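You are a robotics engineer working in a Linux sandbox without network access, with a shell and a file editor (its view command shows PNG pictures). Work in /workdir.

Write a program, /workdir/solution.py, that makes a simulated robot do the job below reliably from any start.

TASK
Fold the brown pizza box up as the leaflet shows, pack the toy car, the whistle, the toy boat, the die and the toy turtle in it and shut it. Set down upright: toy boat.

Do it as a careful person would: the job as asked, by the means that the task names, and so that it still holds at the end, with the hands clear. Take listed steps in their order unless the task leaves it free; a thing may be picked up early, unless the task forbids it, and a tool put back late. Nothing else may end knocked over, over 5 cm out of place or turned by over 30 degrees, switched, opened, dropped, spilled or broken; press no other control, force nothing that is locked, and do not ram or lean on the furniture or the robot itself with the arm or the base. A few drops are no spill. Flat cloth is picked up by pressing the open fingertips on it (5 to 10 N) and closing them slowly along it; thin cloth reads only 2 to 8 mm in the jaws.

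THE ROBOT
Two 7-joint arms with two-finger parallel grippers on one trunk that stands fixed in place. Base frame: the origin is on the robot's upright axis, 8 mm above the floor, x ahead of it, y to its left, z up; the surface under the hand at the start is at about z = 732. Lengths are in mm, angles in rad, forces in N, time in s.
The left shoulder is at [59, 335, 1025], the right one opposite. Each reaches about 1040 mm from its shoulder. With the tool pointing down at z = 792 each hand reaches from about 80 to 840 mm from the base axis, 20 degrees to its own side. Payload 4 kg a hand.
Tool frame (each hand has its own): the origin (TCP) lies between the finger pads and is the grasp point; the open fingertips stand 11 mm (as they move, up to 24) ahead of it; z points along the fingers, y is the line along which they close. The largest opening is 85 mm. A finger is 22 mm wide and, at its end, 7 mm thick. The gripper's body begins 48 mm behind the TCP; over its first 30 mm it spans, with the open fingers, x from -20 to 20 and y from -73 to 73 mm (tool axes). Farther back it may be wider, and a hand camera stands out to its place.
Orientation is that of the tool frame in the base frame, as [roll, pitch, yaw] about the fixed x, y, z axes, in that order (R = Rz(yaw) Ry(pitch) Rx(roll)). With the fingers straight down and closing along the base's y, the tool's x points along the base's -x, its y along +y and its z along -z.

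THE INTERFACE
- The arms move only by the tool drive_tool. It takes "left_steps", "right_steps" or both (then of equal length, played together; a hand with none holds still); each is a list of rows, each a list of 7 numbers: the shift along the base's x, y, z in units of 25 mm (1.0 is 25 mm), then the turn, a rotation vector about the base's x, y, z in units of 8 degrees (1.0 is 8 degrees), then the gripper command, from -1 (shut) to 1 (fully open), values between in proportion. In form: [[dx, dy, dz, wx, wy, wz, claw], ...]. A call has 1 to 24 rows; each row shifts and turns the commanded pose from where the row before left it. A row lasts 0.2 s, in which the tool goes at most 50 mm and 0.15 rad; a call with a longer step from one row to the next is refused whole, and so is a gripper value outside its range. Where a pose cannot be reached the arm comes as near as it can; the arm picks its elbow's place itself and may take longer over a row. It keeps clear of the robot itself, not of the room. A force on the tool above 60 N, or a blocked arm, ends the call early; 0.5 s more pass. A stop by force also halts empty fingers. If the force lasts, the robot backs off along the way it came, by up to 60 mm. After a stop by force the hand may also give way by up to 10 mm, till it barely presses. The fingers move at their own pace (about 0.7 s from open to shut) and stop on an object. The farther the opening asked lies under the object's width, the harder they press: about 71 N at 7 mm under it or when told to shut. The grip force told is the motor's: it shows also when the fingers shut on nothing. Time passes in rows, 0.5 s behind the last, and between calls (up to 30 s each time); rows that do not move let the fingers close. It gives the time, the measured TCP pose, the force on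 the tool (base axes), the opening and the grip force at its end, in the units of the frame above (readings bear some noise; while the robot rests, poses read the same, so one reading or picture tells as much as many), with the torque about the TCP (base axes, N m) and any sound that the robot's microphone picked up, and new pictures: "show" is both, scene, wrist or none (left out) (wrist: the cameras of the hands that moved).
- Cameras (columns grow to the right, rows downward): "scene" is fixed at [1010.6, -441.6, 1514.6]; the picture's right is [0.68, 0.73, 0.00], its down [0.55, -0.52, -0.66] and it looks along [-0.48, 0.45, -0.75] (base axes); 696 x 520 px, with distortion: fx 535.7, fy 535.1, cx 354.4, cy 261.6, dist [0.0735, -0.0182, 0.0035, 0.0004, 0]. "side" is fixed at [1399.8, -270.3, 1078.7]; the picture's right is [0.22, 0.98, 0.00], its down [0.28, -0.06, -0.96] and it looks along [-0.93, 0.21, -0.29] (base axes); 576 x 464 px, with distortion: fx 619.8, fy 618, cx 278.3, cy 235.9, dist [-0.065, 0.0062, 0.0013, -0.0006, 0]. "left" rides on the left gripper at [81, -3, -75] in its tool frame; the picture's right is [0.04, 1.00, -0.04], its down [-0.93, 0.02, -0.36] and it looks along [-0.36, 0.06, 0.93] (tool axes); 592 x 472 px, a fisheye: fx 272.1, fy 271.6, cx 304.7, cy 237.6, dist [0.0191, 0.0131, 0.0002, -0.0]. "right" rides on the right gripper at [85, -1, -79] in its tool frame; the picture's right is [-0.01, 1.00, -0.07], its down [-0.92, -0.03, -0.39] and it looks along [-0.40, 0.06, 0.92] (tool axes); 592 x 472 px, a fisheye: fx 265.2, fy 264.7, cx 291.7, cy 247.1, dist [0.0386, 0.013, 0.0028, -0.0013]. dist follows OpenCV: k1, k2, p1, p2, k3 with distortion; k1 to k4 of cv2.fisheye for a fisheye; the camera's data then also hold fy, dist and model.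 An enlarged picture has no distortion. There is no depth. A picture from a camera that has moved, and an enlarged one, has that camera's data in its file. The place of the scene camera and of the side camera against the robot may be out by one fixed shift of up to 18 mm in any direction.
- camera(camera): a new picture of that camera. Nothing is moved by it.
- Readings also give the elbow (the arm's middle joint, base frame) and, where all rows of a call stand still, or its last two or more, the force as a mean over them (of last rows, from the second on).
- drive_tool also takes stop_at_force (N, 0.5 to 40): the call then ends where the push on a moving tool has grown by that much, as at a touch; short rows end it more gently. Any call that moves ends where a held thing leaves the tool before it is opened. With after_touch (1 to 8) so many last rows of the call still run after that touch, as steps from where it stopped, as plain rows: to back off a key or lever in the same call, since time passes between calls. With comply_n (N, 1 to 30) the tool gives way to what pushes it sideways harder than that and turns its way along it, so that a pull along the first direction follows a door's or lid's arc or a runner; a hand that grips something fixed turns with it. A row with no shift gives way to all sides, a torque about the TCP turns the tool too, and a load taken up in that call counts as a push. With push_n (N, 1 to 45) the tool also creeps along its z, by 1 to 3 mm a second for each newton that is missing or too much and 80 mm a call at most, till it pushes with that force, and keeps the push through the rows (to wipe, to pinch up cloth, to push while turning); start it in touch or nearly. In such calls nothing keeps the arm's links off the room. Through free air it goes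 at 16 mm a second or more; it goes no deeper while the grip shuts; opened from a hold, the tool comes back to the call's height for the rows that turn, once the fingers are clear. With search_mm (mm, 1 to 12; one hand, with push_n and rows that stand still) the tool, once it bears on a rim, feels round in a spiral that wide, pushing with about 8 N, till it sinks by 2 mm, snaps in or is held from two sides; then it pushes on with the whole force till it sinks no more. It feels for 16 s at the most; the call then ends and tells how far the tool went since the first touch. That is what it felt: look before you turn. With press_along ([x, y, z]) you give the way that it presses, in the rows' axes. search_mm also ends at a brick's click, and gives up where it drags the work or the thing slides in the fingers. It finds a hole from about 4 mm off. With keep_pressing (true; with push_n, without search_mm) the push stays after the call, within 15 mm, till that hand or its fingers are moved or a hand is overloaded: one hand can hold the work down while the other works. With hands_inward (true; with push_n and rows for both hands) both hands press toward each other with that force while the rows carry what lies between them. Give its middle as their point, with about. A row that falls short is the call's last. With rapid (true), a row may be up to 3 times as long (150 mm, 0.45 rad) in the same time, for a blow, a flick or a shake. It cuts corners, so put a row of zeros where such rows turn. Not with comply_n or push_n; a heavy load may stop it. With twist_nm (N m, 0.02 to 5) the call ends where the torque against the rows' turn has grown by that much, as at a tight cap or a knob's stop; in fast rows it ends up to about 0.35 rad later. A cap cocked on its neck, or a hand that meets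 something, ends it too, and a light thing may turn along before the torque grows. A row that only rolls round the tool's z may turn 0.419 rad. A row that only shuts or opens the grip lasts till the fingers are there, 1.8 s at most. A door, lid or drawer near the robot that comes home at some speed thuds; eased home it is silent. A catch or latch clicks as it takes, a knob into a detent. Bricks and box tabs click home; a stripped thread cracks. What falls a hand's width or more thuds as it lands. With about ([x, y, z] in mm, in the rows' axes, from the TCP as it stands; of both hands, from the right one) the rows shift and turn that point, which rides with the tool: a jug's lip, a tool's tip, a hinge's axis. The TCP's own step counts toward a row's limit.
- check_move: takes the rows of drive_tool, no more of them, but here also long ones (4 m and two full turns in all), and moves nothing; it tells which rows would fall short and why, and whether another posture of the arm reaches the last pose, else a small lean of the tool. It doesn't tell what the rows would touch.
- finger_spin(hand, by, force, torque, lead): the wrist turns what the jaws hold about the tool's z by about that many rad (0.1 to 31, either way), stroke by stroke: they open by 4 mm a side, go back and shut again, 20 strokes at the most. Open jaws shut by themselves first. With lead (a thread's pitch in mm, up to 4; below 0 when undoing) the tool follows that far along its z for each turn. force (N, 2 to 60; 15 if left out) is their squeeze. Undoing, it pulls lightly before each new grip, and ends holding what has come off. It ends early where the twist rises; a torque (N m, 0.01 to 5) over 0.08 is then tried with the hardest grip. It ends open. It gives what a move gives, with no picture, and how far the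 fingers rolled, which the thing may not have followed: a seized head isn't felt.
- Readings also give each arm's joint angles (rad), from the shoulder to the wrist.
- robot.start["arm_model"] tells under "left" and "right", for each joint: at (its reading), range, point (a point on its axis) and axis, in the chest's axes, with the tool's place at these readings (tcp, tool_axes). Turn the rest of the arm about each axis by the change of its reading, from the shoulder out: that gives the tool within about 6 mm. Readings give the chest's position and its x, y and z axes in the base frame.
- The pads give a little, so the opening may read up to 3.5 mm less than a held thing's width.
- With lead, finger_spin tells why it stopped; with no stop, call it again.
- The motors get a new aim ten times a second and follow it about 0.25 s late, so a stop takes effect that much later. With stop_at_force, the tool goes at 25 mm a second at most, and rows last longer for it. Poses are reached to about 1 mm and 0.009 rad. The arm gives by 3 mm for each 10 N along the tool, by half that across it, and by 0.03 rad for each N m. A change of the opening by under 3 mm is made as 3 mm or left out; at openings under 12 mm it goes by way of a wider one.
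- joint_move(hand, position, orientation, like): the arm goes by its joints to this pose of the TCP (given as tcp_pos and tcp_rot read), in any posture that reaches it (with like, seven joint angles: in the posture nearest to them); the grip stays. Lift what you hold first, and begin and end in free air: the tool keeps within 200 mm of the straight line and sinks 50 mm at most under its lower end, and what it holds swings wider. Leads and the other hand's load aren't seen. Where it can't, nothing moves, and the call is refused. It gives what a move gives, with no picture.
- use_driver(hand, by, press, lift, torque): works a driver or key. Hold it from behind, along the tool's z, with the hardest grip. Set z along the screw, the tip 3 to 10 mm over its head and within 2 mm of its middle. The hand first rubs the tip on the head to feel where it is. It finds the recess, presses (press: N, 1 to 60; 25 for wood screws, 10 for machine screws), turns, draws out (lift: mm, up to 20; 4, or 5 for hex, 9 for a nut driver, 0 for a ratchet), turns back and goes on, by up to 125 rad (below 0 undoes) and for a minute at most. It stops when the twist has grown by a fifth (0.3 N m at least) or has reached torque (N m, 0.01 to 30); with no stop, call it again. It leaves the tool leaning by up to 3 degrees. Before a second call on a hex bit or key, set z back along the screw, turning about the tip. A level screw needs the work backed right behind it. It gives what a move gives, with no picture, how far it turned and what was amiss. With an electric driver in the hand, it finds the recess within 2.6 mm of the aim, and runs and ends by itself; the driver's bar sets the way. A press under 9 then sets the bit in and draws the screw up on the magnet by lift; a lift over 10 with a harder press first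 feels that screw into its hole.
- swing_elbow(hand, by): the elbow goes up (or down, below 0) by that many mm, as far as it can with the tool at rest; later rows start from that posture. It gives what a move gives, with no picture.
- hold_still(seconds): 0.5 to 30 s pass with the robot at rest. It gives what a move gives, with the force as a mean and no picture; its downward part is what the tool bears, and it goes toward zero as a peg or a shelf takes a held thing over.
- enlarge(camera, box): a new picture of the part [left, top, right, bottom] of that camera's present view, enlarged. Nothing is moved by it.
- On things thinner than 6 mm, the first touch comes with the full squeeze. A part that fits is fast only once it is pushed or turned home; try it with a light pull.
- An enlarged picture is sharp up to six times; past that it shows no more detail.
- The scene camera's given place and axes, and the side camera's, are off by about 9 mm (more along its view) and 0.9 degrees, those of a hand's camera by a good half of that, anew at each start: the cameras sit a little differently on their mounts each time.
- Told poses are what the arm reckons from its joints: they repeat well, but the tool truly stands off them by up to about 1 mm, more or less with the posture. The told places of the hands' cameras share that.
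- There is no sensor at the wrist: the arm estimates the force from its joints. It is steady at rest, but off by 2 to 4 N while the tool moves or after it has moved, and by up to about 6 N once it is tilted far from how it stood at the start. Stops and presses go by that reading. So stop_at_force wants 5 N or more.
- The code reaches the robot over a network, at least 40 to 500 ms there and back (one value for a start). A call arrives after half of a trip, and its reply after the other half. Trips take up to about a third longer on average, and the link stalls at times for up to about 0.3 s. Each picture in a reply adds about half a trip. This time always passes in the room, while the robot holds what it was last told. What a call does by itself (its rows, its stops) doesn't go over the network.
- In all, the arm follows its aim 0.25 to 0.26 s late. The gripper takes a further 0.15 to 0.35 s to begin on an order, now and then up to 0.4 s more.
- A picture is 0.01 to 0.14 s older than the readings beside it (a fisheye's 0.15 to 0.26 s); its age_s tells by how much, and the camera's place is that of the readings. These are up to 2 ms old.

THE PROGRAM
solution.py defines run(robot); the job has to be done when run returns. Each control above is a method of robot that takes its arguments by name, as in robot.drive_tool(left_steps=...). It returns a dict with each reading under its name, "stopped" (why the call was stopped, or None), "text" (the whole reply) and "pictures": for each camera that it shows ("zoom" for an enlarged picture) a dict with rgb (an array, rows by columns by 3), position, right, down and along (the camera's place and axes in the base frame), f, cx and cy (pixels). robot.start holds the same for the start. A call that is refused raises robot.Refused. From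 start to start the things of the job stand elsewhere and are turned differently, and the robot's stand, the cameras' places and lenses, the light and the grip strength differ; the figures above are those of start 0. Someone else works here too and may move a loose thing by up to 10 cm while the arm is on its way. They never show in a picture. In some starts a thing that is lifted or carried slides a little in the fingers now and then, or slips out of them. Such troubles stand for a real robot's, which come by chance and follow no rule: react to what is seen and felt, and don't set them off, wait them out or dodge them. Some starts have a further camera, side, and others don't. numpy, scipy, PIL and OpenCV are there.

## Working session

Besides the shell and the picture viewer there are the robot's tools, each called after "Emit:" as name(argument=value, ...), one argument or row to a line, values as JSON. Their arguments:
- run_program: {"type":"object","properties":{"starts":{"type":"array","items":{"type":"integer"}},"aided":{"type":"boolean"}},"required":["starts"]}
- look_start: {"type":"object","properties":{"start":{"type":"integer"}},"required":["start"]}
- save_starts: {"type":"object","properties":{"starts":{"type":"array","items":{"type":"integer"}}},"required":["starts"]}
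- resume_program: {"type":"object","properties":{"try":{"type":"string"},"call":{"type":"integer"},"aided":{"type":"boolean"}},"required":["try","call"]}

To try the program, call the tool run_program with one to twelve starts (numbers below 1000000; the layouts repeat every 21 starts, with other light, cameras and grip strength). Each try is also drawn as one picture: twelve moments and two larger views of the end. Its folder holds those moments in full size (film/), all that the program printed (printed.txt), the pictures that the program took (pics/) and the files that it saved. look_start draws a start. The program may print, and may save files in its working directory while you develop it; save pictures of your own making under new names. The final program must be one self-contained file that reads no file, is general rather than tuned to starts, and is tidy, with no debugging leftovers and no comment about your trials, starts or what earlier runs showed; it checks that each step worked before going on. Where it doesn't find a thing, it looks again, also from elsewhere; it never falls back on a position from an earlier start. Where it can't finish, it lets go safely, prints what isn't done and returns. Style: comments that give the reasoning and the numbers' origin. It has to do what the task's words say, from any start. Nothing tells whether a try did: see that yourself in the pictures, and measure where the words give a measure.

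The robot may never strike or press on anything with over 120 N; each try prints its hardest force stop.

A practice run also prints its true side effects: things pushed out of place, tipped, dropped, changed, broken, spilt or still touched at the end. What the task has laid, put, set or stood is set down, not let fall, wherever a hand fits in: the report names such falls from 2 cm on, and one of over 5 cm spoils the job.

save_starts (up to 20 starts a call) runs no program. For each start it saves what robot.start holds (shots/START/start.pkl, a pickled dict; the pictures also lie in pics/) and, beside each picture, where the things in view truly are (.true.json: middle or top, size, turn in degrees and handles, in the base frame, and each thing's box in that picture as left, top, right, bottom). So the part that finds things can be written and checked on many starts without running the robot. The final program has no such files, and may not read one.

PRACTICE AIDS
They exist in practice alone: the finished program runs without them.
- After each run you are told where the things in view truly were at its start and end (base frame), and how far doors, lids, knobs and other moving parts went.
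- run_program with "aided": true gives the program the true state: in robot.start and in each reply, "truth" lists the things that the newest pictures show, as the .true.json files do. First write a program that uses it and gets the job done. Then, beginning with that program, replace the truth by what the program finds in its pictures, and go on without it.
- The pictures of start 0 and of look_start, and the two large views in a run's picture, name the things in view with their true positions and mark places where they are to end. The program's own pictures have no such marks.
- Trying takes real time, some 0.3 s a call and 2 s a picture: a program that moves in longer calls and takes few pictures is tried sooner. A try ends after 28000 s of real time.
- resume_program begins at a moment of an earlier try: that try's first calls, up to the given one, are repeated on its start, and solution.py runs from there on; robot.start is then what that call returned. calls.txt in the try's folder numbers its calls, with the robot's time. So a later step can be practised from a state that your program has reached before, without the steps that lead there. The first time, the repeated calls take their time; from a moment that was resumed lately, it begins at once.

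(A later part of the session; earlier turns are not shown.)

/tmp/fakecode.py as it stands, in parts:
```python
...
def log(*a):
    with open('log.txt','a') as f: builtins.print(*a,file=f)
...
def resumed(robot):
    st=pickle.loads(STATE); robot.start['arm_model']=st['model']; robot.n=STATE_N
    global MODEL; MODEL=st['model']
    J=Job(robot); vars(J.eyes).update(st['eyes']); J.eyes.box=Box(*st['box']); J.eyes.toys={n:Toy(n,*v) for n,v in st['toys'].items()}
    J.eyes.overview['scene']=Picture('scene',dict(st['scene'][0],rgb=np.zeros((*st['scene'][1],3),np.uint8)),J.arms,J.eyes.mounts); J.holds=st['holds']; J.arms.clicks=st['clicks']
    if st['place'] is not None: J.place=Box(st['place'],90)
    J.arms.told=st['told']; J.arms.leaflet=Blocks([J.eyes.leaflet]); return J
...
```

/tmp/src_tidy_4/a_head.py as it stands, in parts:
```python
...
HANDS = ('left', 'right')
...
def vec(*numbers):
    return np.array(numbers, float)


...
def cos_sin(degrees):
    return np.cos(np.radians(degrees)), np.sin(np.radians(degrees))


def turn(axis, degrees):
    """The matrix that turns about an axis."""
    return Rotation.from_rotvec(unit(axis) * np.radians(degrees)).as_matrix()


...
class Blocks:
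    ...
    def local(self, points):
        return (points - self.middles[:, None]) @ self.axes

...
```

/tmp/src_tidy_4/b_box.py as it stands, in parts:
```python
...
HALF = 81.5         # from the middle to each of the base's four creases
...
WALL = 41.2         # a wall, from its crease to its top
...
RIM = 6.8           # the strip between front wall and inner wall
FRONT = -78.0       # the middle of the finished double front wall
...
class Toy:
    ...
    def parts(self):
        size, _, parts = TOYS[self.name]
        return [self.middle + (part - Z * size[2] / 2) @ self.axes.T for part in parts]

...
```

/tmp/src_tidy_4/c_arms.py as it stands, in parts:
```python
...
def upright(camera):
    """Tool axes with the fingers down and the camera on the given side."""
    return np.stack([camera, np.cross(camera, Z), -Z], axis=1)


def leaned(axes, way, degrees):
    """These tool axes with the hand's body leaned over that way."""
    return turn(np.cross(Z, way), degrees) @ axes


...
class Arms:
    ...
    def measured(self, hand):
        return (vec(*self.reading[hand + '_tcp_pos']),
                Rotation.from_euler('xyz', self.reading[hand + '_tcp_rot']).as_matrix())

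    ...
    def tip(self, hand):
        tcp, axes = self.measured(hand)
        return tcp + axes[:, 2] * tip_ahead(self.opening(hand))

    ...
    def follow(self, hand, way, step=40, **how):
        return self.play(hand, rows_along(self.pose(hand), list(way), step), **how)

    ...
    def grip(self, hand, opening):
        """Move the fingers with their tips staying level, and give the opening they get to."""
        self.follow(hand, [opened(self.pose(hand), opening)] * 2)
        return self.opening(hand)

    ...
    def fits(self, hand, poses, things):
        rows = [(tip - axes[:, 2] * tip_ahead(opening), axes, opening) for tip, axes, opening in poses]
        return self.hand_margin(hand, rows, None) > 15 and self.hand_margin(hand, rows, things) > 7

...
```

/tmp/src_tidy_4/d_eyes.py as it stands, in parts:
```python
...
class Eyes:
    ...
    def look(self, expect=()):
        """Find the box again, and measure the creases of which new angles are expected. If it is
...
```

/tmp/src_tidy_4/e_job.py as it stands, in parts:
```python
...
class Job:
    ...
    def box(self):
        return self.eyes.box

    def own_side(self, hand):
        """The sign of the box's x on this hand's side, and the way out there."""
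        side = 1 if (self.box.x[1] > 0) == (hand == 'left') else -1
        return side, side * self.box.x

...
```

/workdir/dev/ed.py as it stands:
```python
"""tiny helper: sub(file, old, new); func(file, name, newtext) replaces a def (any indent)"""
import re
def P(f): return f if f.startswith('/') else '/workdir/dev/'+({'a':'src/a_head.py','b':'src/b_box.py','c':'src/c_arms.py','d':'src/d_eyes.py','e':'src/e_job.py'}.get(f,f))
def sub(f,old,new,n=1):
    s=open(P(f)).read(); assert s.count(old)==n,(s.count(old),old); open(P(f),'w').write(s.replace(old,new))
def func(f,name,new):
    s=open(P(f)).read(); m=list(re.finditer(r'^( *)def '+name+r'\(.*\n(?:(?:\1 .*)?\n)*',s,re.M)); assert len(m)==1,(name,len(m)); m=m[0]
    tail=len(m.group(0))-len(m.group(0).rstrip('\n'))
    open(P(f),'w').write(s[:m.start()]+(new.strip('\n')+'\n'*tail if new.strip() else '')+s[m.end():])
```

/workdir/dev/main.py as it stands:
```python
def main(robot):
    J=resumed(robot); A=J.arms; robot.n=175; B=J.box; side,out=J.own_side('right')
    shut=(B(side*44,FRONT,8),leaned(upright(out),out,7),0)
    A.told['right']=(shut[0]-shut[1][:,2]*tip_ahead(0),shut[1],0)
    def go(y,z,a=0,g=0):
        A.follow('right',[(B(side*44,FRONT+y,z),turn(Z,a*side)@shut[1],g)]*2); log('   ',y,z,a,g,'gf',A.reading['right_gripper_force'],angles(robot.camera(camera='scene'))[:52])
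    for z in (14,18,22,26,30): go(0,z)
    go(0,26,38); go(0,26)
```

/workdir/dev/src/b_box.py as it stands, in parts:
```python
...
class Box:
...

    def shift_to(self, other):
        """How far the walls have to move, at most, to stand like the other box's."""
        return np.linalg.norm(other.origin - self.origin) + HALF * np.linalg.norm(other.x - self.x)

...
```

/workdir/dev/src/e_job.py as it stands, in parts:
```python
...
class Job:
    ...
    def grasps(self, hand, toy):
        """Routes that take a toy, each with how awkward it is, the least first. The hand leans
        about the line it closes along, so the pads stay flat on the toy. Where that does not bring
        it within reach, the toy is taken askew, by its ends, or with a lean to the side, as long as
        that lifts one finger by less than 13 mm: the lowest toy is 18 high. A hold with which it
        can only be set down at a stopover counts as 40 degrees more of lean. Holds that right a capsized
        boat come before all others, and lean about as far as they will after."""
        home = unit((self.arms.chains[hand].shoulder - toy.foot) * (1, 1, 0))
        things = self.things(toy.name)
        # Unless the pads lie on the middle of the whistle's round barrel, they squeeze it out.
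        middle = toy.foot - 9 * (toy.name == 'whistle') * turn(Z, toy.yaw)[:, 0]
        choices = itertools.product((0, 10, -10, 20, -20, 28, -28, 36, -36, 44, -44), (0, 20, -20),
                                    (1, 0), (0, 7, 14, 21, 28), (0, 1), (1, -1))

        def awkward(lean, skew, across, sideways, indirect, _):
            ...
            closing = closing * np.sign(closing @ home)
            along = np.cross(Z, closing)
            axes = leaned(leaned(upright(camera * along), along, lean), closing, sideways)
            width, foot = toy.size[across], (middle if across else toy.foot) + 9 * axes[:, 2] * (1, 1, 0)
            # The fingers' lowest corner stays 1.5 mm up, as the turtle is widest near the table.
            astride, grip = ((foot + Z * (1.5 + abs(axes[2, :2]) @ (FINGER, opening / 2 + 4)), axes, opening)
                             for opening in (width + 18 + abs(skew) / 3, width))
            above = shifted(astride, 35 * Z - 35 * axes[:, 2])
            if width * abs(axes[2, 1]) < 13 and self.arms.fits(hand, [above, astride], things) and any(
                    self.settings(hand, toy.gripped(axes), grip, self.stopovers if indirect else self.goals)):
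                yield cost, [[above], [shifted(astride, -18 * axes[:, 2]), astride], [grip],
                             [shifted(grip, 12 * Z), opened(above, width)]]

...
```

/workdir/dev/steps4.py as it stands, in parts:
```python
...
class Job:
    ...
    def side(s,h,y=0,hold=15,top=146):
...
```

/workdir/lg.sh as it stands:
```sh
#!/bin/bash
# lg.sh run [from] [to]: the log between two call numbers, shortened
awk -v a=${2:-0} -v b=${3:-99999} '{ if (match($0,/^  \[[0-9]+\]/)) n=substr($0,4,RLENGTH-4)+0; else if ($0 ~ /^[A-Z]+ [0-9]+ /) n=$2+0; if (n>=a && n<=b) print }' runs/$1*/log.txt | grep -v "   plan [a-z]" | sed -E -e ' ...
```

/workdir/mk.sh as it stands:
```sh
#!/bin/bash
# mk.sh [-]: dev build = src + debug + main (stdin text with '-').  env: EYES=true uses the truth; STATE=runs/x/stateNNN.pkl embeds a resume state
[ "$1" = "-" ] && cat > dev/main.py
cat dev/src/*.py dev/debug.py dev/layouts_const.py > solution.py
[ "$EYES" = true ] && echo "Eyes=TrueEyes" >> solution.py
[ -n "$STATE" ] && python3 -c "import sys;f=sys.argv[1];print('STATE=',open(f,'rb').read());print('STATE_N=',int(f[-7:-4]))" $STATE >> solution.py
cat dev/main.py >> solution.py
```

```bash
cd /workdir; ls runs | tail -20; ./lg.sh 085_start7363 165 190
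```

```text
082_start6309
083_start6309
084_start7350
084_start7352
084_start7353
084_start7355
084_start7358
084_start7359
084_start7361
084_start7363
084_start7364
084_start7365
084_start7369
084_start7370
085_start7363
085_start7370
086_start7370
087_start7370
088_start7363
089_start7363
 [165] roll_front<fold_front r [65.1 -154.3 12.1] err [-0.9 0.7 0.1] F [1.5 1.3 1.4] g 0.0 box[572, -136, 773] -64 t9 ba=2 fe+=82 s-=85 fe-=83
 [166] roll_front<fold_front l [-80.4 29. 14.5] err [0.9 -1. 0.5] F [-1.7 -0.5 3.2] g 3.6 box[569, -138, 746] -64 t3 fr=17 ri=7 in=5 ba=1 fe+=82 fe-=84
 [167] roll_front<fold_front r [43. -93.9 73.2] err [-1. 0.1 -0.3] F [2.9 -1.3 -1.4] g 0.0 box[571, -137, 741] -63 t0 fr=86 ri=5 in=4 s+=84
LOOK 171 276s cpu2 [570.5 -136.1 738.6] -63.4 ag[59.] err[-0.5 0.9] -0.4 fr=92/86 
 [173] roll_front<fold_front r [43.5 -70.7 39.9] err [-0.2 0.9 0.8] F [0.2 2.7 2.3] g 44.5 box[572, -137, 740] -63 t0 fr=90 ri=89 in=8
 [174] roll_front<fold_front r [44.9 -71.8 14.8] err [1.2 6.8 6.8] F [-0.8 6.5 11.2] g 21.6 box[571, -138, 740] -63 t0 fr=89 ri=97 in=60
 [175] roll_front<fold_front r [44.9 -72.2 14.8] err [1.2 6.4 6.8] F [-0.7 5.9 11.3] g 21.2 box[571, -138, 740] -63 t0 fr=89 ri=97 in=61
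 ! heard: click, click
 [176] roll_front<fold_front r [45.3 -76. 13.2] err [1.5 2.6 5.2] F [2.7 2.9 7. ] g 9.6 box[572, -136, 740] -63 t0 fr=90 ri=80 in=100
 [177] pinch<roll_front r [45.2 -76.2 13.2] err [1.5 2.5 5.2] F [2. 0.9 9.4] g 9.6 box[572, -136, 740] -63 t0 fr=90 ri=80 in=100
 [178] draw_back<roll_front r [44. -77.9 7.8] err [0.3 0.7 -0.2] F [1.3 -0.2 1. ] g 30.4 box[570, -137, 741] -64 t0 fr=89 ri=80 in=98
 [179] draw_back<roll_front r [52.4 -78.2 77.3] err [0.1 0.4 -0.2] F [-0.5 1.6 -4.1] g 30.4 box[569, -137, 741] -64 t0 fr=89 ri=80 in=98
 [180] roll_front<fold_front r [43.4 -78.6 51.1] err [-0.3 -0. -0.9] F [1.1 1.7 0.8] g 0.0 box[569, -137, 741] -64 t0 fr=89 ri=80 in=98
 [181] roll_front<fold_front r [43.7 -75.9 43.9] err [-0. 2.7 20.9] F [-1.1 -9.7 39.2] g 0.0 box[569, -137, 740] -64 t0 fr=91 ri=92 in=87
 [183] roll_front<fold_front r [43.2 -78.6 95.1] err [-0.6 0. 0.1] F [1.1 1.1 -0.9] g 0.0 box[570, -137, 740] -63 t0 fr=89 ri=94 in=85
 [184] draw_back<let_go l [-80.4 29.3 13.5] err [0.6 -0.7 -0.5] F [0.7 -0.7 1. ] g 14.8 box[570, -137, 740] -63 t0 fr=89 ri=94 in=85
 [185] draw_back<let_go l [-80.6 29.4 83.5] err [0.4 -0.6 -0.5] F [0.2 -0.1 -0.2] g 14.8 box[570, -137, 740] -63 t0 fr=89 ri=94 in=85
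LOOK 189 341s cpu2 [570.2 -136.5 738.6] -63.7 ag[63.] err[0.2 0.5] -0.7 fr=92/89 
 [190] hover<park l [-396.8 5.5 319.1] err [1.3 -1.4 -0.9] F [-0.4 -1.2 -0.1] g 0.0 box[570, -137, 740] -63 t0 fr=89 ri=94 in=85
```

```bash
cd /workdir/dev && cat t20.py | head -60 && python3 - <<'E'
from ed import *
sub('b','''    def shift_to(self, other):
        """How far off a finger''','''    def flank(self, axis):
        """Up to what height it has its full length (axis 0) or width (1). Above that it slopes in."""
        points = (np.vstack(self.parts()) - self.foot) @ turn(Z, self.yaw)
        out = abs(points[:, axis])
        return points[out > out.max() - 1, 2].max()

    def shift_to(self, other):
        """How far off a finger''')
sub('e','''or with a lean to the side, as long as
        that lifts one finger by less than 13 mm: the lowest toy is 18 high. A hold with which it
        can only be set down at a stopover counts as 40 degrees more of lean. Holds that right a capsized
        boat come before all others, and lean about as far as they will after."""''','''or with a lean to the side. That lifts one
        finger, which must still have 5 mm of the toy's flank: on a slope, it squeezes the toy out. A hold
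        with which it can only be set down at a stopover counts as 40 degrees more of lean. Holds that right
        a capsized boat come before all others, and lean about as far as they will after."""''')
sub('e','''            if width * abs(axes[2, 1]) < 13 and self.arms.fits(hand, [above, astride], things) and any(
''','''            lifted = (width + 4) * abs(axes[2, 1])
            if lifted < toy.flank(across) - 5 and self.arms.fits(hand, [above, astride], things) and any(
''')
E
cd /workdir; cat fk.sh; cat dev/t31.py
```

```text
"""which toys have no grasp? layouts with noise ('lay'), or random places by the leaflet ('rnd')"""
import sys,os,pickle,numpy as np
os.environ['OMP_NUM_THREADS']='1'
import glob
code=''.join(open(f).read() for f in sorted(glob.glob('/workdir/dev/src/*.py')))
code='\n'.join(l for l in code.split('\n') if '#DEV' not in l)
exec(code); exec(open('/workdir/dev/layouts_const.py').read())
for k,L in LAYOUTS.items(): L['brown pizza box']=dict(centre=k,yaw=90)
class R:
    start=pickle.load(open('/workdir/shots/0/start.pkl','rb')); Refused=KeyError
def setup(L,g):
    J=Job(R); z=733; l=L['box leaflet']; b=L['brown pizza box']; E=J.eyes
    E.leaflet_foot=vec(*l['centre'][:2],z)-(98.5+g.uniform(-4,4))*turn(Z,l['yaw'])[:,1]; E.leaflet=leaflet_block(E.leaflet_foot,l['yaw']+g.uniform(-.7,.7)); J.arms.leaflet=Blocks([E.leaflet])
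    E.box=Box([*b['centre'][:2],z],b['yaw'])
    for n in TOYS: E.toys[n]=Toy(n,vec(*L[n]['centre'][:2]+g.uniform(-2.5,2.5,2),z),L[n]['yaw']+g.uniform(-6,6))
    f=dict.fromkeys(PANELS,90.); f.update(back=40,lid=0,flap=62); E.box=J.place=Box(J.work_place(),90,f)
    return J,l
def best(J,n):
    J.eyes.box=Box(J.place.origin,J.uncovering(n),J.box.folds)
    return [next(J.grasps(h,J.eyes.toys[n]),[np.inf])[0] for h in HANDS]
def lay(k):
    out={n:[] for n in TOYS}; L=LAYOUTS[k]
    for s in range(6):
        J,l=setup(L,np.random.default_rng(s))
        for n in TOYS: out[n].append(min(best(J,n))); del J.eyes.toys[n]
    return [f"{k} {n} {L[n]['centre'][:2]} {v}" for n,v in out.items() if max(v)>60]
def rnd(s):
    g=np.random.default_rng(s); L=list(LAYOUTS.values())[s%21]; J,l=setup(L,g); n=list(TOYS)[s%5]; A=turn(Z,l['yaw']); yaw=g.uniform(0,360)
    gap=g.uniform(3,40); x=g.uniform(480,930); t=Toy(n,J.eyes.leaflet_foot,yaw)
    J.eyes.toys={n:Toy(n,J.eyes.leaflet_foot+A[:,0]*(x-J.eyes.leaflet_foot[0])-A[:,1]*(gap+t.half_extent(l['yaw'])[1]),yaw)}
    return n,x,gap,min(best(J,n))
if __name__=='__main__':
    from multiprocessing import Pool
    P=Pool()
    if sys.argv[1]=='lay':
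        for r in P.map(lay,list(LAYOUTS)):
            for x in r: print(x)
        gaps=[]
        for L in LAYOUTS.values():
            l=L['box leaflet']; A=turn(Z,l['yaw'])
            for n in TOYS:
                t=Toy(n,vec(*L[n]['centre'][:2],0),L[n]['yaw']); p=(t.foot-vec(*l['centre'][:2],0))@A
                if abs(p[0])<230: gaps.append((round(-p[1]-98.5-t.half_extent(l['yaw'])[1]),round(t.foot[0])))
        print(sorted(gaps)[:25],len(gaps))
    else:
        r=P.map(rnd,range(300))
        for x0,x1 in ((480,700),(700,800),(800,870),(870,930)):
            print(x0,[f"{sum(c==np.inf for c in v)}/{len(v)}" for g0,g1 in ((3,10),(10,20),(20,40)) for v in [[c for n,x,g,c in r if x0<x<x1 and g0<g<g1]]])
#!/bin/bash
# fk.sh ids: kinematic stand-in; prints only stops, retries (counted) and low scores
cd /workdir; export OMP_NUM_THREADS=1; cp dev/main.py /tmp/main.keep; : > dev/main.py; EYES=true ./mk.sh; cp solution.py /tmp/fakecode.py; cp /tmp/main.keep dev/main.py; ./mk.sh
CODE=/tmp/fakecode.py python3 dev/fake.py "$@" > /tmp/fk.txt
for i in ${@:-$(seq 0 20)}; do L=/tmp/fake$i/log.txt; r=$(grep RETRY $L | sed -E "s/RETRY //; s/ [a-z_]+:[0-9]+.*//; s/it did not come out right/stopover/; s/pack_toy//; s/[(),']//g; s/toy //" | uniq -c | tr -s ' \n' ' '); [ -n "$r" ] && echo -n "$i$(grep -q STOPPED $L && echo ' STOP'):$r| "; done; echo; grep -E "^[0-9]" /tmp/fk.txt | grep -v " ok" | cut -c1-200
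"""stand-in stress test of packing: each toy is moved by up to 100 mm while the arm is on its way. t31.py SRC first_seed n_seeds [layouts]"""
import sys,os,glob,pickle,re,collections,numpy as np
os.environ['OMP_NUM_THREADS']='1'
sys.path.insert(0,'/workdir/dev'); import fake
SRC,S0,N=sys.argv[1],int(sys.argv[2]),int(sys.argv[3])
code=''.join(open(f).read() for f in sorted(glob.glob(SRC+'/*.py'))+['/workdir/dev/debug.py','/workdir/dev/layouts_const.py'])+'\nEyes=TrueEyes\n'
exec(compile(code,'code','exec'))
def trial(J,r,L,seed):
    d=f'/tmp/t31/{L}_{seed}'; os.makedirs(d,exist_ok=True); os.chdir(d); open('log.txt','w').close()
    g=np.random.default_rng(1000*seed+L); E=J.eyes; looks=collections.Counter()
    def find_toys(names):
        if len(names)==1 and names[0] in E.toys:
            n=names[0]; looks[n]+=1
            if looks[n]==2:
                B=Blocks(E.box.blocks()+[E.leaflet]+[t.block() for m,t in E.toys.items() if m!=n]); t=E.toys[n]
                g=np.random.default_rng([seed,L,list(TOYS).index(n)])
                for _ in range(200):
                    u=Toy(n,t.foot+g.uniform(30,100)*towards(X,Y,g.uniform(0,360)),t.yaw+g.uniform(-25,25))
                    ends=u.middle+np.outer((1,0,-1),u.axes[:,0])*(u.size[0]-u.size[1])/2
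                    if B.distance(ends).min()>u.size[1]/2+8 and not E.box.over_base(u.foot) and 280<u.foot[0]<940 and u.foot[1]<E.leaflet_foot[1]-10:
                        E.toys[n]=u; log('MOVED',n,u.foot,round(u.yaw),'local',E.box.local(u.foot)); break
        return [n for n in names if n not in E.toys or E.box.folds['lid']]
    E.find_toys=find_toys
    _prep=Arms.prepare; last=[None]
    def prepare(s,*a,**k): last[0]=_prep(s,*a,**k); return last[0]
    Arms.prepare=prepare
    _drag=Job.drag_clear
    def drag(s,hand,toy):
        _drag(s,hand,toy); log('DRAGGED',toy.name); E.toys[toy.name]=Toy(toy.name,toy.foot+(last[0][1][1][0]-last[0][1][0][0]),toy.yaw,toy.roll)
    Job.drag_clear=drag
    _take=Job.take_toy; held=[None]
    def take(s,name): held[0]=_take(s,name); return held[0]
    Job.take_toy=take
    _let=Job.let_go
    def let(s,hand):
        if s.holds.get(hand,[0])[0] in TOYS: t=held[0][1]; E.toys[t.name]=t; log('PUT BACK',t.name)
        _let(s,hand)
    Job.let_go=let
    out=[]; globals()['print']=lambda *a:out.append(' '.join(a))
    go_on(J,5); T=open('log.txt').read()
    return L,seed,(out or [''])[0][:110],T.count('RETRY'),T.count('PUT BACK'),T.count('DRAGGED')
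def layout(L):
    os.makedirs('/tmp/t31',exist_ok=True); os.chdir('/tmp/t31'); r=fake.Fake(L)
    def pinch(self,hand,lo,hi,what,pose=None):
        w=pose and pose[2]; self.arms.follow(hand,[pose],carrying=True) if pose else self.arms.grip(hand,0)
        self.arms.clicks+=2
        if hi>30: self.arms.reading[hand+'_opening']=r.held=w
    Job.pinch=pinch; J=Job(Counted(r))
    for f in (J.find_work,J.fold_sides,J.fold_ears,J.fold_front,J.fold_lid): f()
    res=[]
    for seed in range(S0,S0+N):
        a,b=os.pipe()
        if not os.fork():
            try: v=trial(J,r,L,seed)
            except BaseException as e: v=(L,seed,'CRASH '+repr(e)+trace(e),0,0,0)
            os.write(b,pickle.dumps(v)); os._exit(0)
        os.wait(); res.append(pickle.loads(os.read(a,99999))); os.close(a); os.close(b)
    return res
if __name__=='__main__':
    from multiprocessing import Pool
    with Pool(os.cpu_count()) as p: R=sum(p.map(layout,[int(a) for a in sys.argv[4:]] or range(21),1),[])
    for v in R:
        if v[2]: builtins.print(v)
    builtins.print(len(R),'trials; stopped',sum(bool(v[2]) for v in R),'retries',sum(v[3] for v in R),'put back',sum(v[4] for v in R),[v[:2] for v in R if v[4]],'dragged',sum(v[5] for v in R))
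```

```bash
cd /workdir; cat runs/088_start7363/log.txt | cut -c1-220 | sed -E 's/ +/ /g' | head -40; echo; cat runs/089_start7363/log.txt | cut -c1-220| sed -E 's/ +/ /g' | head -40; sed -n 168,182p runs/084_start7363/calls.txt | cut -c1-200
```

```text
start [ 44.5 -69.6 18.1] 33.1 12.9 [-2.5 10.6 12.6] box[571, -139, 740] -62 t0 fr=90 ri=98 in=57 s+=91 fe+=90 s-=90 fe-=90 be-=90
 [177] r [ 45.4 -71.4 19. ] err [ 1.4 6.6 11. ] F [-1.6 4.2 16.4] oF [ 3. -2. -3.] g 34.5 box[570, -139, 740] -62 t0 fr=89 ri=98 in=58 s+=91 fe+=90 s-=90 fe-=90 be-=90
 14 box[570, -139, 740] -62 t0 fr=89 ri=98 in=58 s+=91 fe+=90 s-=90 fe-=90 be-=90
 [179] r [ 46.8 -72. 19.2] err [ 2.8 6. 11.2] F [-1.5 4.1 16.7] oF [ 1. -4. -1.] g 39.6 box[569, -139, 740] -62 t0 fr=89 ri=98 in=59 s+=91 fe+=90 s-=90 fe-=90 be-=90
 26 box[569, -139, 740] -62 t0 fr=89 ri=98 in=59 s+=91 fe+=90 s-=90 fe-=90 be-=90
 [181] r [ 51.4 -69.5 19.2] err [ 7.4 8.5 11.2] F [ 6.1 5.5 12.2] oF [-2. -8. 1.] g 43.6 box[570, -139, 740] -59 t0 fr=89 ri=97 in=60 s+=91 fe+=90 s-=90 fe-=90 be-=90
 38 box[570, -139, 740] -59 t0 fr=89 ri=97 in=60 s+=91 fe+=90 s-=90 fe-=90 be-=90
 [185] r [ 43.7 -71. 19.1] err [-0.3 7. 11.1] F [-2.4 6.6 18.3] oF [ 2. -2. -3.] g 30.0 box[571, -139, 740] -63 t0 fr=89 ri=98 in=58 s+=91 fe+=90 s-=90 fe-=90 be-=90
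 0 box[571, -139, 740] -63 t0 fr=89 ri=98 in=58 s+=91 fe+=90 s-=90 fe-=90 be-=90
 [187] r [ 42.2 -72.8 21.3] err [-1.8 5.2 13.3] F [-3. 1.1 22.1] oF [ 6. 2. -5.] g 30.0 box[572, -139, 740] -63 t0 fr=89 ri=98 in=59 s+=91 fe+=90 s-=90 fe-=90 be-=90
 -20 box[572, -139, 740] -63 t0 fr=89 ri=98 in=59 s+=91 fe+=90 s-=90 fe-=90 be-=90
 [189] r [ 38.6 -74.5 22.3] err [-5.4 3.5 14.3] F [-6.3 -3.7 26.7] oF [15. 10. -6.] g 30.8 box[575, -140, 742] -66 t1 fr=89 ri=97 in=60 ba=-1 s+=91 fe+=90 s-=90 fe-=90 be-=90
 -38 box[575, -140, 742] -66 t1 fr=89 ri=97 in=60 ba=-1 s+=91 fe+=90 s-=90 fe-=90 be-=90
 [191] r [ 42.9 -76. 21.7] err [-1.1 2. 13.7] F [-4.2 -4.3 28.2] oF [ 4. 1. -3.] g 17.9 box[570, -138, 740] -64 t0 fr=89 ri=97 in=60 s+=91 fe+=90 s-=90 fe-=90 be-=90
 0 box[570, -138, 740] -64 t0 fr=89 ri=97 in=60 s+=91 fe+=90 s-=90 fe-=90 be-=90

 [176] r [ 43.9 -73.6 19.1] err [-0.1 4.4 5.1] F [-0.9 5.1 6.1] oF [ 4. -3. -2.] g 31.6 box[568, -141, 740] -63 t0 fr=89 ri=98 in=58 s+=91 fe+=90 s-=90 fe-=90 be-=90
 0 14 0 0 gf 14.3 box[568, -141, 740] -63 t0 fr=89 ri=98 in=58 s+=91 f
 [178] r [ 44.3 -78. 24.1] err [ 0.3 -0. 6.1] F [-1.5 -1.2 12.9] oF [ 5. -1. -2.] g 16.8 box[569, -140, 740] -63 t0 fr=89 ri=98 in=59 s+=91 fe+=90 s-=90 fe-=90 be-=90
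 0 18 0 0 gf 15.2 box[569, -140, 740] -63 t0 fr=89 ri=98 in=59 s+=91 f
 [180] r [ 44.1 -77.5 24.2] err [0.1 0.5 2.2] F [-0.7 1.3 4.5] oF [ 4. -1. -2.] g 17.2 box[569, -140, 740] -63 t0 fr=89 ri=98 in=59 s+=91 fe+=90 s-=90 fe-=90 be-=90
 0 22 0 0 gf 21.9 box[569, -140, 740] -63 t0 fr=89 ri=98 in=59 s+=91 f
 [182] r [ 43.7 -77.6 25.3] err [-0.3 0.4 -0.7] F [-0.6 3.5 -0.8] oF [ 3. -2. -1.] g 17.2 box[569, -139, 741] -63 t0 fr=89 ri=97 in=60 s+=91 fe+=90 s-=90 fe-=90 be-=90
 0 26 0 0 gf 21.5 box[569, -139, 741] -63 t0 fr=89 ri=97 in=60 s+=91 f
 [184] r [ 43.2 -78.5 27.5] err [-0.8 -0.5 -2.5] F [-1.7 4.2 -4.4] oF [ 3. -2. 0.] g 16.8 box[568, -140, 742] -63 t1 fr=88 ri=97 in=61 s+=91 fe+=90 s-=90 fe-=90 be-=90
 0 30 0 0 gf 21.2 box[568, -140, 742] -63 t1 fr=88 ri=97 in=61 s+=91 f
 [186] r [ 53.6 -70.2 28.4] err [9.6 7.8 2.4] F [ 5.9 11.8 -0.7] oF [ -5. -10. 4.] g 27.6 box[571, -138, 742] -57 t1 fr=88 ri=96 in=62 ba=1 s+=91 fe+=90 s-=91 fe-=90 be-=90
 0 26 38 0 gf 21.8 box[571, -138, 742] -57 t1 fr=88 ri=96 in=63 ba=1 s+
 [188] r [ 42.4 -79. 25.7] err [-1.6 -1. -0.3] F [-1. 3.6 3.7] oF [ 3. -2. -1.] g 16.4 box[569, -139, 740] -64 t0 fr=88 ri=96 in=63 s+=90 fe+=90 s-=90 fe-=90 be-=90
 0 26 0 0 gf 22.1 box[569, -139, 740] -64 t0 fr=88 ri=96 in=63 s+=90 f
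168 267.5 s hold_still
169 267.6 s enlarge
170 267.9 s camera
171 268.3 s camera
172 275.3 s drive_tool
173 277.1 s drive_tool
174 281.6 s drive_tool
175 282.7 s drive_tool
176 285.8 s drive_tool
177 286.9 s drive_tool
178 287.9 s drive_tool
179 289.6 s drive_tool
180 291.0 s drive_tool
181 292.7 s drive_tool
182 296.1 s drive_tool
```

```bash
cd /workdir
cat > dev/x_roll.py <<'E'
def main(robot):
    J=resumed(robot); A=arms=J.arms; hand='right'
    A.told={h:(*A.measured(h),0) for h in HANDS}
    J.eyes.look({'front':88})
    box,(side,out)=J.box,J.own_side(hand)
    def on_inner(fold, reach=26):
        (rim_c, rim_s), (c, s) = cos_sin(min(90, 0.75 * fold)), cos_sin(fold)
        return vec(-HALF + RIM * rim_s + reach * s - 1.5 * c, 1.5 + WALL + RIM * rim_c + reach * c + 1.5 * s)
    def finger_at(y, z, opening=0, lean=0):
        c, s = cos_sin(lean)
        return (box(side * 44, y - c * opening / 2, z + s * opening / 2),
                leaned(leaned(upright(out), out, 7), box.y, lean), opening)
    rolling = [on_inner(fold, np.interp(fold, (105, 150), (R0, R1))) for fold in range(105, 151, 5)]
    together = ([finger_at(y, z, y + 83.5, -6 * (i < 2)) for i, (y, z) in enumerate(rolling)]
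                + [finger_at(opening - 83, ZL, opening) for opening in (28, 24, 20, 16, 12)])
    shut = finger_at(FRONT, ZL)
    wide=R0+18
    astride = ([finger_at(*on_inner(100,R0), opening, 12) for opening in np.linspace(0, wide, 14)]
                       + [finger_at(*on_inner(100,R0), wide, less) for less in (6, 0, -6)])
    over=[finger_at(*on_inner(fold) - (7.5, 2), 0, 0) for fold in (20, 40, 60)]+ [finger_at(*on_inner(80,(26+R0)/2), 0, 6)] + astride
    arms.follow(hand, over, step=5)
    if SPLIT:
        arms.follow(hand, together[:5], step=4)
        arms.follow(hand, together[5:10], step=4)
        arms.follow(hand, together[10:]+[shut], step=4)
    else: arms.follow(hand, together + [shut], step=4)
    log('gf',A.reading['right_gripper_force'])
    arms.grip(hand,0)
    log('gf',A.reading['right_gripper_force'])
E
(echo "R0,R1,ZL,SPLIT=35,36,8,0"; cat dev/x_roll.py) | STATE=runs/085_start7363/state171.pkl ./mk.sh -
```

```text
(no output)
```

Emit:
resume_program(
  try="084_start7363",
  call=171,
  aided=true,
)

```text
start 7363: the program ran to its end; ended at 286 s after 8 calls; force stops 0; side effects: toy box front is still touched; toy box inner is still touched; toy box left side is still touched; picture: runs/090_start7363/film.png
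truly, at the start (base frame, mm): brown pizza box middle [568.0, -135.0, 740.0], turned -62.0 degrees; toy car middle [459.0, 4.0, 750.0], turned -21.0 degrees; brown pizza box inside top [569.0, -134.0, 742.0], turned -62.0 degrees; whistle middle [337.0, -33.0, 748.0], turned -134.0 degrees; toy boat middle [854.0, 75.0, 753.0], turned 43.0 degrees; die middle [668.0, 110.0, 752.0], turned -169.0 degrees; toy turtle middle [886.0, 31.0, 748.0], turned -19.0 degrees; box leaflet middle [592.0, 229.0, 871.0], turned 7.0 degrees; brown pizza box right front ear middle [524.0, -274.0, 740.0], turned to -0.0 degrees (shut 90.0, open 0.0); brown pizza box wall top middle [456.0, -194.0, 740.0], turned to 0.0 degrees (shut 90.0, open 0.0); brown pizza box front wall middle [478.0, -183.0, 740.0], turned to -0.0 degrees (shut 90.0, open 0.0); brown pizza box inner wall middle [436.0, -205.0, 740.0], turned to 0.0 degrees (shut 90.0, open 0.0); brown pizza box right side middle [616.0, -225.0, 740.0], turned to 0.0 degrees (shut 90.0, open 0.0); brown pizza box left front ear middle [428.0, -94.0, 740.0], turned to -0.0 degrees (shut 90.0, open 0.0); brown pizza box left side middle [519.0, -45.0, 740.0], turned to 0.0 degrees (shut 90.0, open 0.0); brown pizza box left back ear middle [609.0, 3.0, 740.0], turned to 0.0 degrees (shut 90.0, open 0.0)
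truly, at the end (base frame, mm): brown pizza box middle [572.0, -138.0, 740.0], turned -63.0 degrees; toy car middle [459.0, 4.0, 750.0], turned -21.0 degrees; brown pizza box inside top [573.0, -137.0, 742.0], turned -63.0 degrees; whistle middle [337.0, -33.0, 748.0], turned -134.0 degrees; toy boat middle [854.0, 75.0, 753.0], turned 43.0 degrees; die middle [668.0, 110.0, 752.0], turned -169.0 degrees; toy turtle middle [886.0, 31.0, 748.0], turned -19.0 degrees; brown pizza box right front ear middle [528.0, -224.0, 761.0], turned to 89.4 degrees (shut 90.0, open 0.0); brown pizza box left side middle [534.0, -65.0, 761.0], turned to 89.9 degrees (shut 90.0, open 0.0); brown pizza box wall top middle [501.0, -174.0, 782.0], turned to 81.9 degrees (shut 90.0, open 0.0); brown pizza box inner wall middle [509.0, -170.0, 763.0], turned to 83.6 degrees (shut 90.0, open 0.0); brown pizza box front wall middle [499.0, -176.0, 761.0], turned to 88.4 degrees (shut 90.0, open 0.0); brown pizza box left back ear middle [614.0, -50.0, 761.0], turned to 90.3 degrees (shut 90.0, open 0.0); brown pizza box right side middle [609.0, -211.0, 761.0], turned to 88.6 degrees (shut 90.0, open 0.0); brown pizza box left front ear middle [476.0, -124.0, 761.0], turned to 89.5 degrees (shut 90.0, open 0.0); brown pizza box back wall middle [663.0, -91.0, 740.0], turned to 0.0 degrees (shut 90.0, open 0.0)
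truly, parts that move: brown pizza box right front ear turns from 90 (shut) to 0 (open) degrees: -0 at the start, -26.8 to 150.3 on the way, 89.4 at the end; brown pizza box wall top turns from 90 (shut) to 0 (open) degrees: 0 at the start, 0 to 89.8 on the way, 81.9 at the end; brown pizza box front wall turns from 90 (shut) to 0 (open) degrees: -0 at the start, -0 to 90.6 on the way, 88.4 at the end; brown pizza box inner wall turns from 90 (shut) to 0 (open) degrees: 0 at the start, 0 to 83.6 on the way, 83.6 at the end; brown pizza box right side turns from 90 (shut) to 0 (open) degrees: 0 at the start, 0 to 145.6 on the way, 88.6 at the end; brown pizza box left front ear turns from 90 (shut) to 0 (open) degrees: -0 at the start, -18.2 to 152.2 on the way, 89.5 at the end; brown pizza box left side turns from 90 (shut) to 0 (open) degrees: 0 at the start, 0 to 142.4 on the way, 89.9 at the end; brown pizza box left back ear turns from 90 (shut) to 0 (open) degrees: 0 at the start, -18.1 to 156.6 on the way, 90.3 at the end
```

```bash
cd /workdir; ./lg.sh 090_start7363
```

```text
LOOK 175 270s cpu2 [570.8 -136.3 738.6] -63.0 ag[59.] err[-0.2 0.7] -0.0 fr=90/86 
 [177] r [43.8 -66.3 37.1] err [-0.2 0.2 0. ] F [0.6 1.5 1.8] g 53.2 box[572, -138, 741] -63 t0 fr=91 ri=90 in=8 fe+=92
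 [178] r [44.5 -74.4 13.4] err [0.5 3.6 5.4] F [-1.6 3.9 7.8] g 17.6 box[572, -138, 740] -63 t0 fr=88 ri=82 in=83
gf 15.2
 [179] r [44.5 -74.5 13.4] err [0.5 3.5 5.4] F [-1.7 4. 7.8] g 17.6 box[572, -138, 740] -63 t0 fr=88 ri=82 in=84
gf 14.7
```

```bash
cd /workdir
cat > dev/x_roll.py <<'E'
def main(robot):
    J=resumed(robot); A=arms=J.arms; hand='right'
    A.told={h:(*A.measured(h),0) for h in HANDS}
    J.eyes.look({'front':88})
    box,(side,out)=J.box,J.own_side(hand)
    def on_inner(fold, reach=26):
        (rim_c, rim_s), (c, s) = cos_sin(min(90, 0.75 * fold)), cos_sin(fold)
        return vec(-HALF + RIM * rim_s + reach * s - 1.5 * c, 1.5 + WALL + RIM * rim_c + reach * c + 1.5 * s)
    def finger_at(y, z, opening=0, lean=0, x=44):
        c, s = cos_sin(lean)
        return (box(side * x, y - c * opening / 2, z + s * opening / 2),
                leaned(leaned(upright(out), out, 7), box.y, lean), opening)
    def gf(t=''): log('gf',t,A.reading['right_gripper_force'],A.reading['right_torque'])
    exec(BODY,globals()|locals())
E
cat > /tmp/body.py <<'E'
BODY='''
R0,R1,ZL=35,37,6
folds=range(105,151,5)
rolling = [on_inner(fold, np.interp(fold, (105, 150), (R0, R1))) for fold in folds]
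xs=[50,56,50,44,38,32,38,44,50,44]
together = ([finger_at(y, z, y + 83.5, -6 * (i < 2), xs[i]) for i, (y, z) in enumerate(rolling)]
            + [finger_at(opening - 83, ZL, opening) for opening in (24, 20, 16, 12)])
shut = finger_at(FRONT, ZL)
wide=R0+18
astride = ([finger_at(*on_inner(100,R0), opening, 12) for opening in np.linspace(0, wide, 14)]
                   + [finger_at(*on_inner(100,R0), wide, less) for less in (6, 0, -6)])
over=[finger_at(*on_inner(fold) - (7.5, 2), 0, 0) for fold in (20, 40, 60)]+ [finger_at(*on_inner(80,(26+R0)/2), 0, 6)] + astride
arms.follow(hand, over, step=5)
arms.follow(hand, together[:5], step=4); gf(together[4][2])
arms.follow(hand, together[5:10], step=4); gf(together[9][2])
arms.follow(hand, together[10:]+[shut], step=4); gf()
if arms.grip(hand,0)>11:
    for dz in (0,3,6):
        z=box.local(arms.tip(hand))[2] if dz==0 else z
        arms.follow(hand,[finger_at(FRONT,z+dz)]*2); gf(dz)
'''
E
cat /tmp/body.py dev/x_roll.py | STATE=runs/085_start7363/state171.pkl ./mk.sh -
```

```text
(no output)
```

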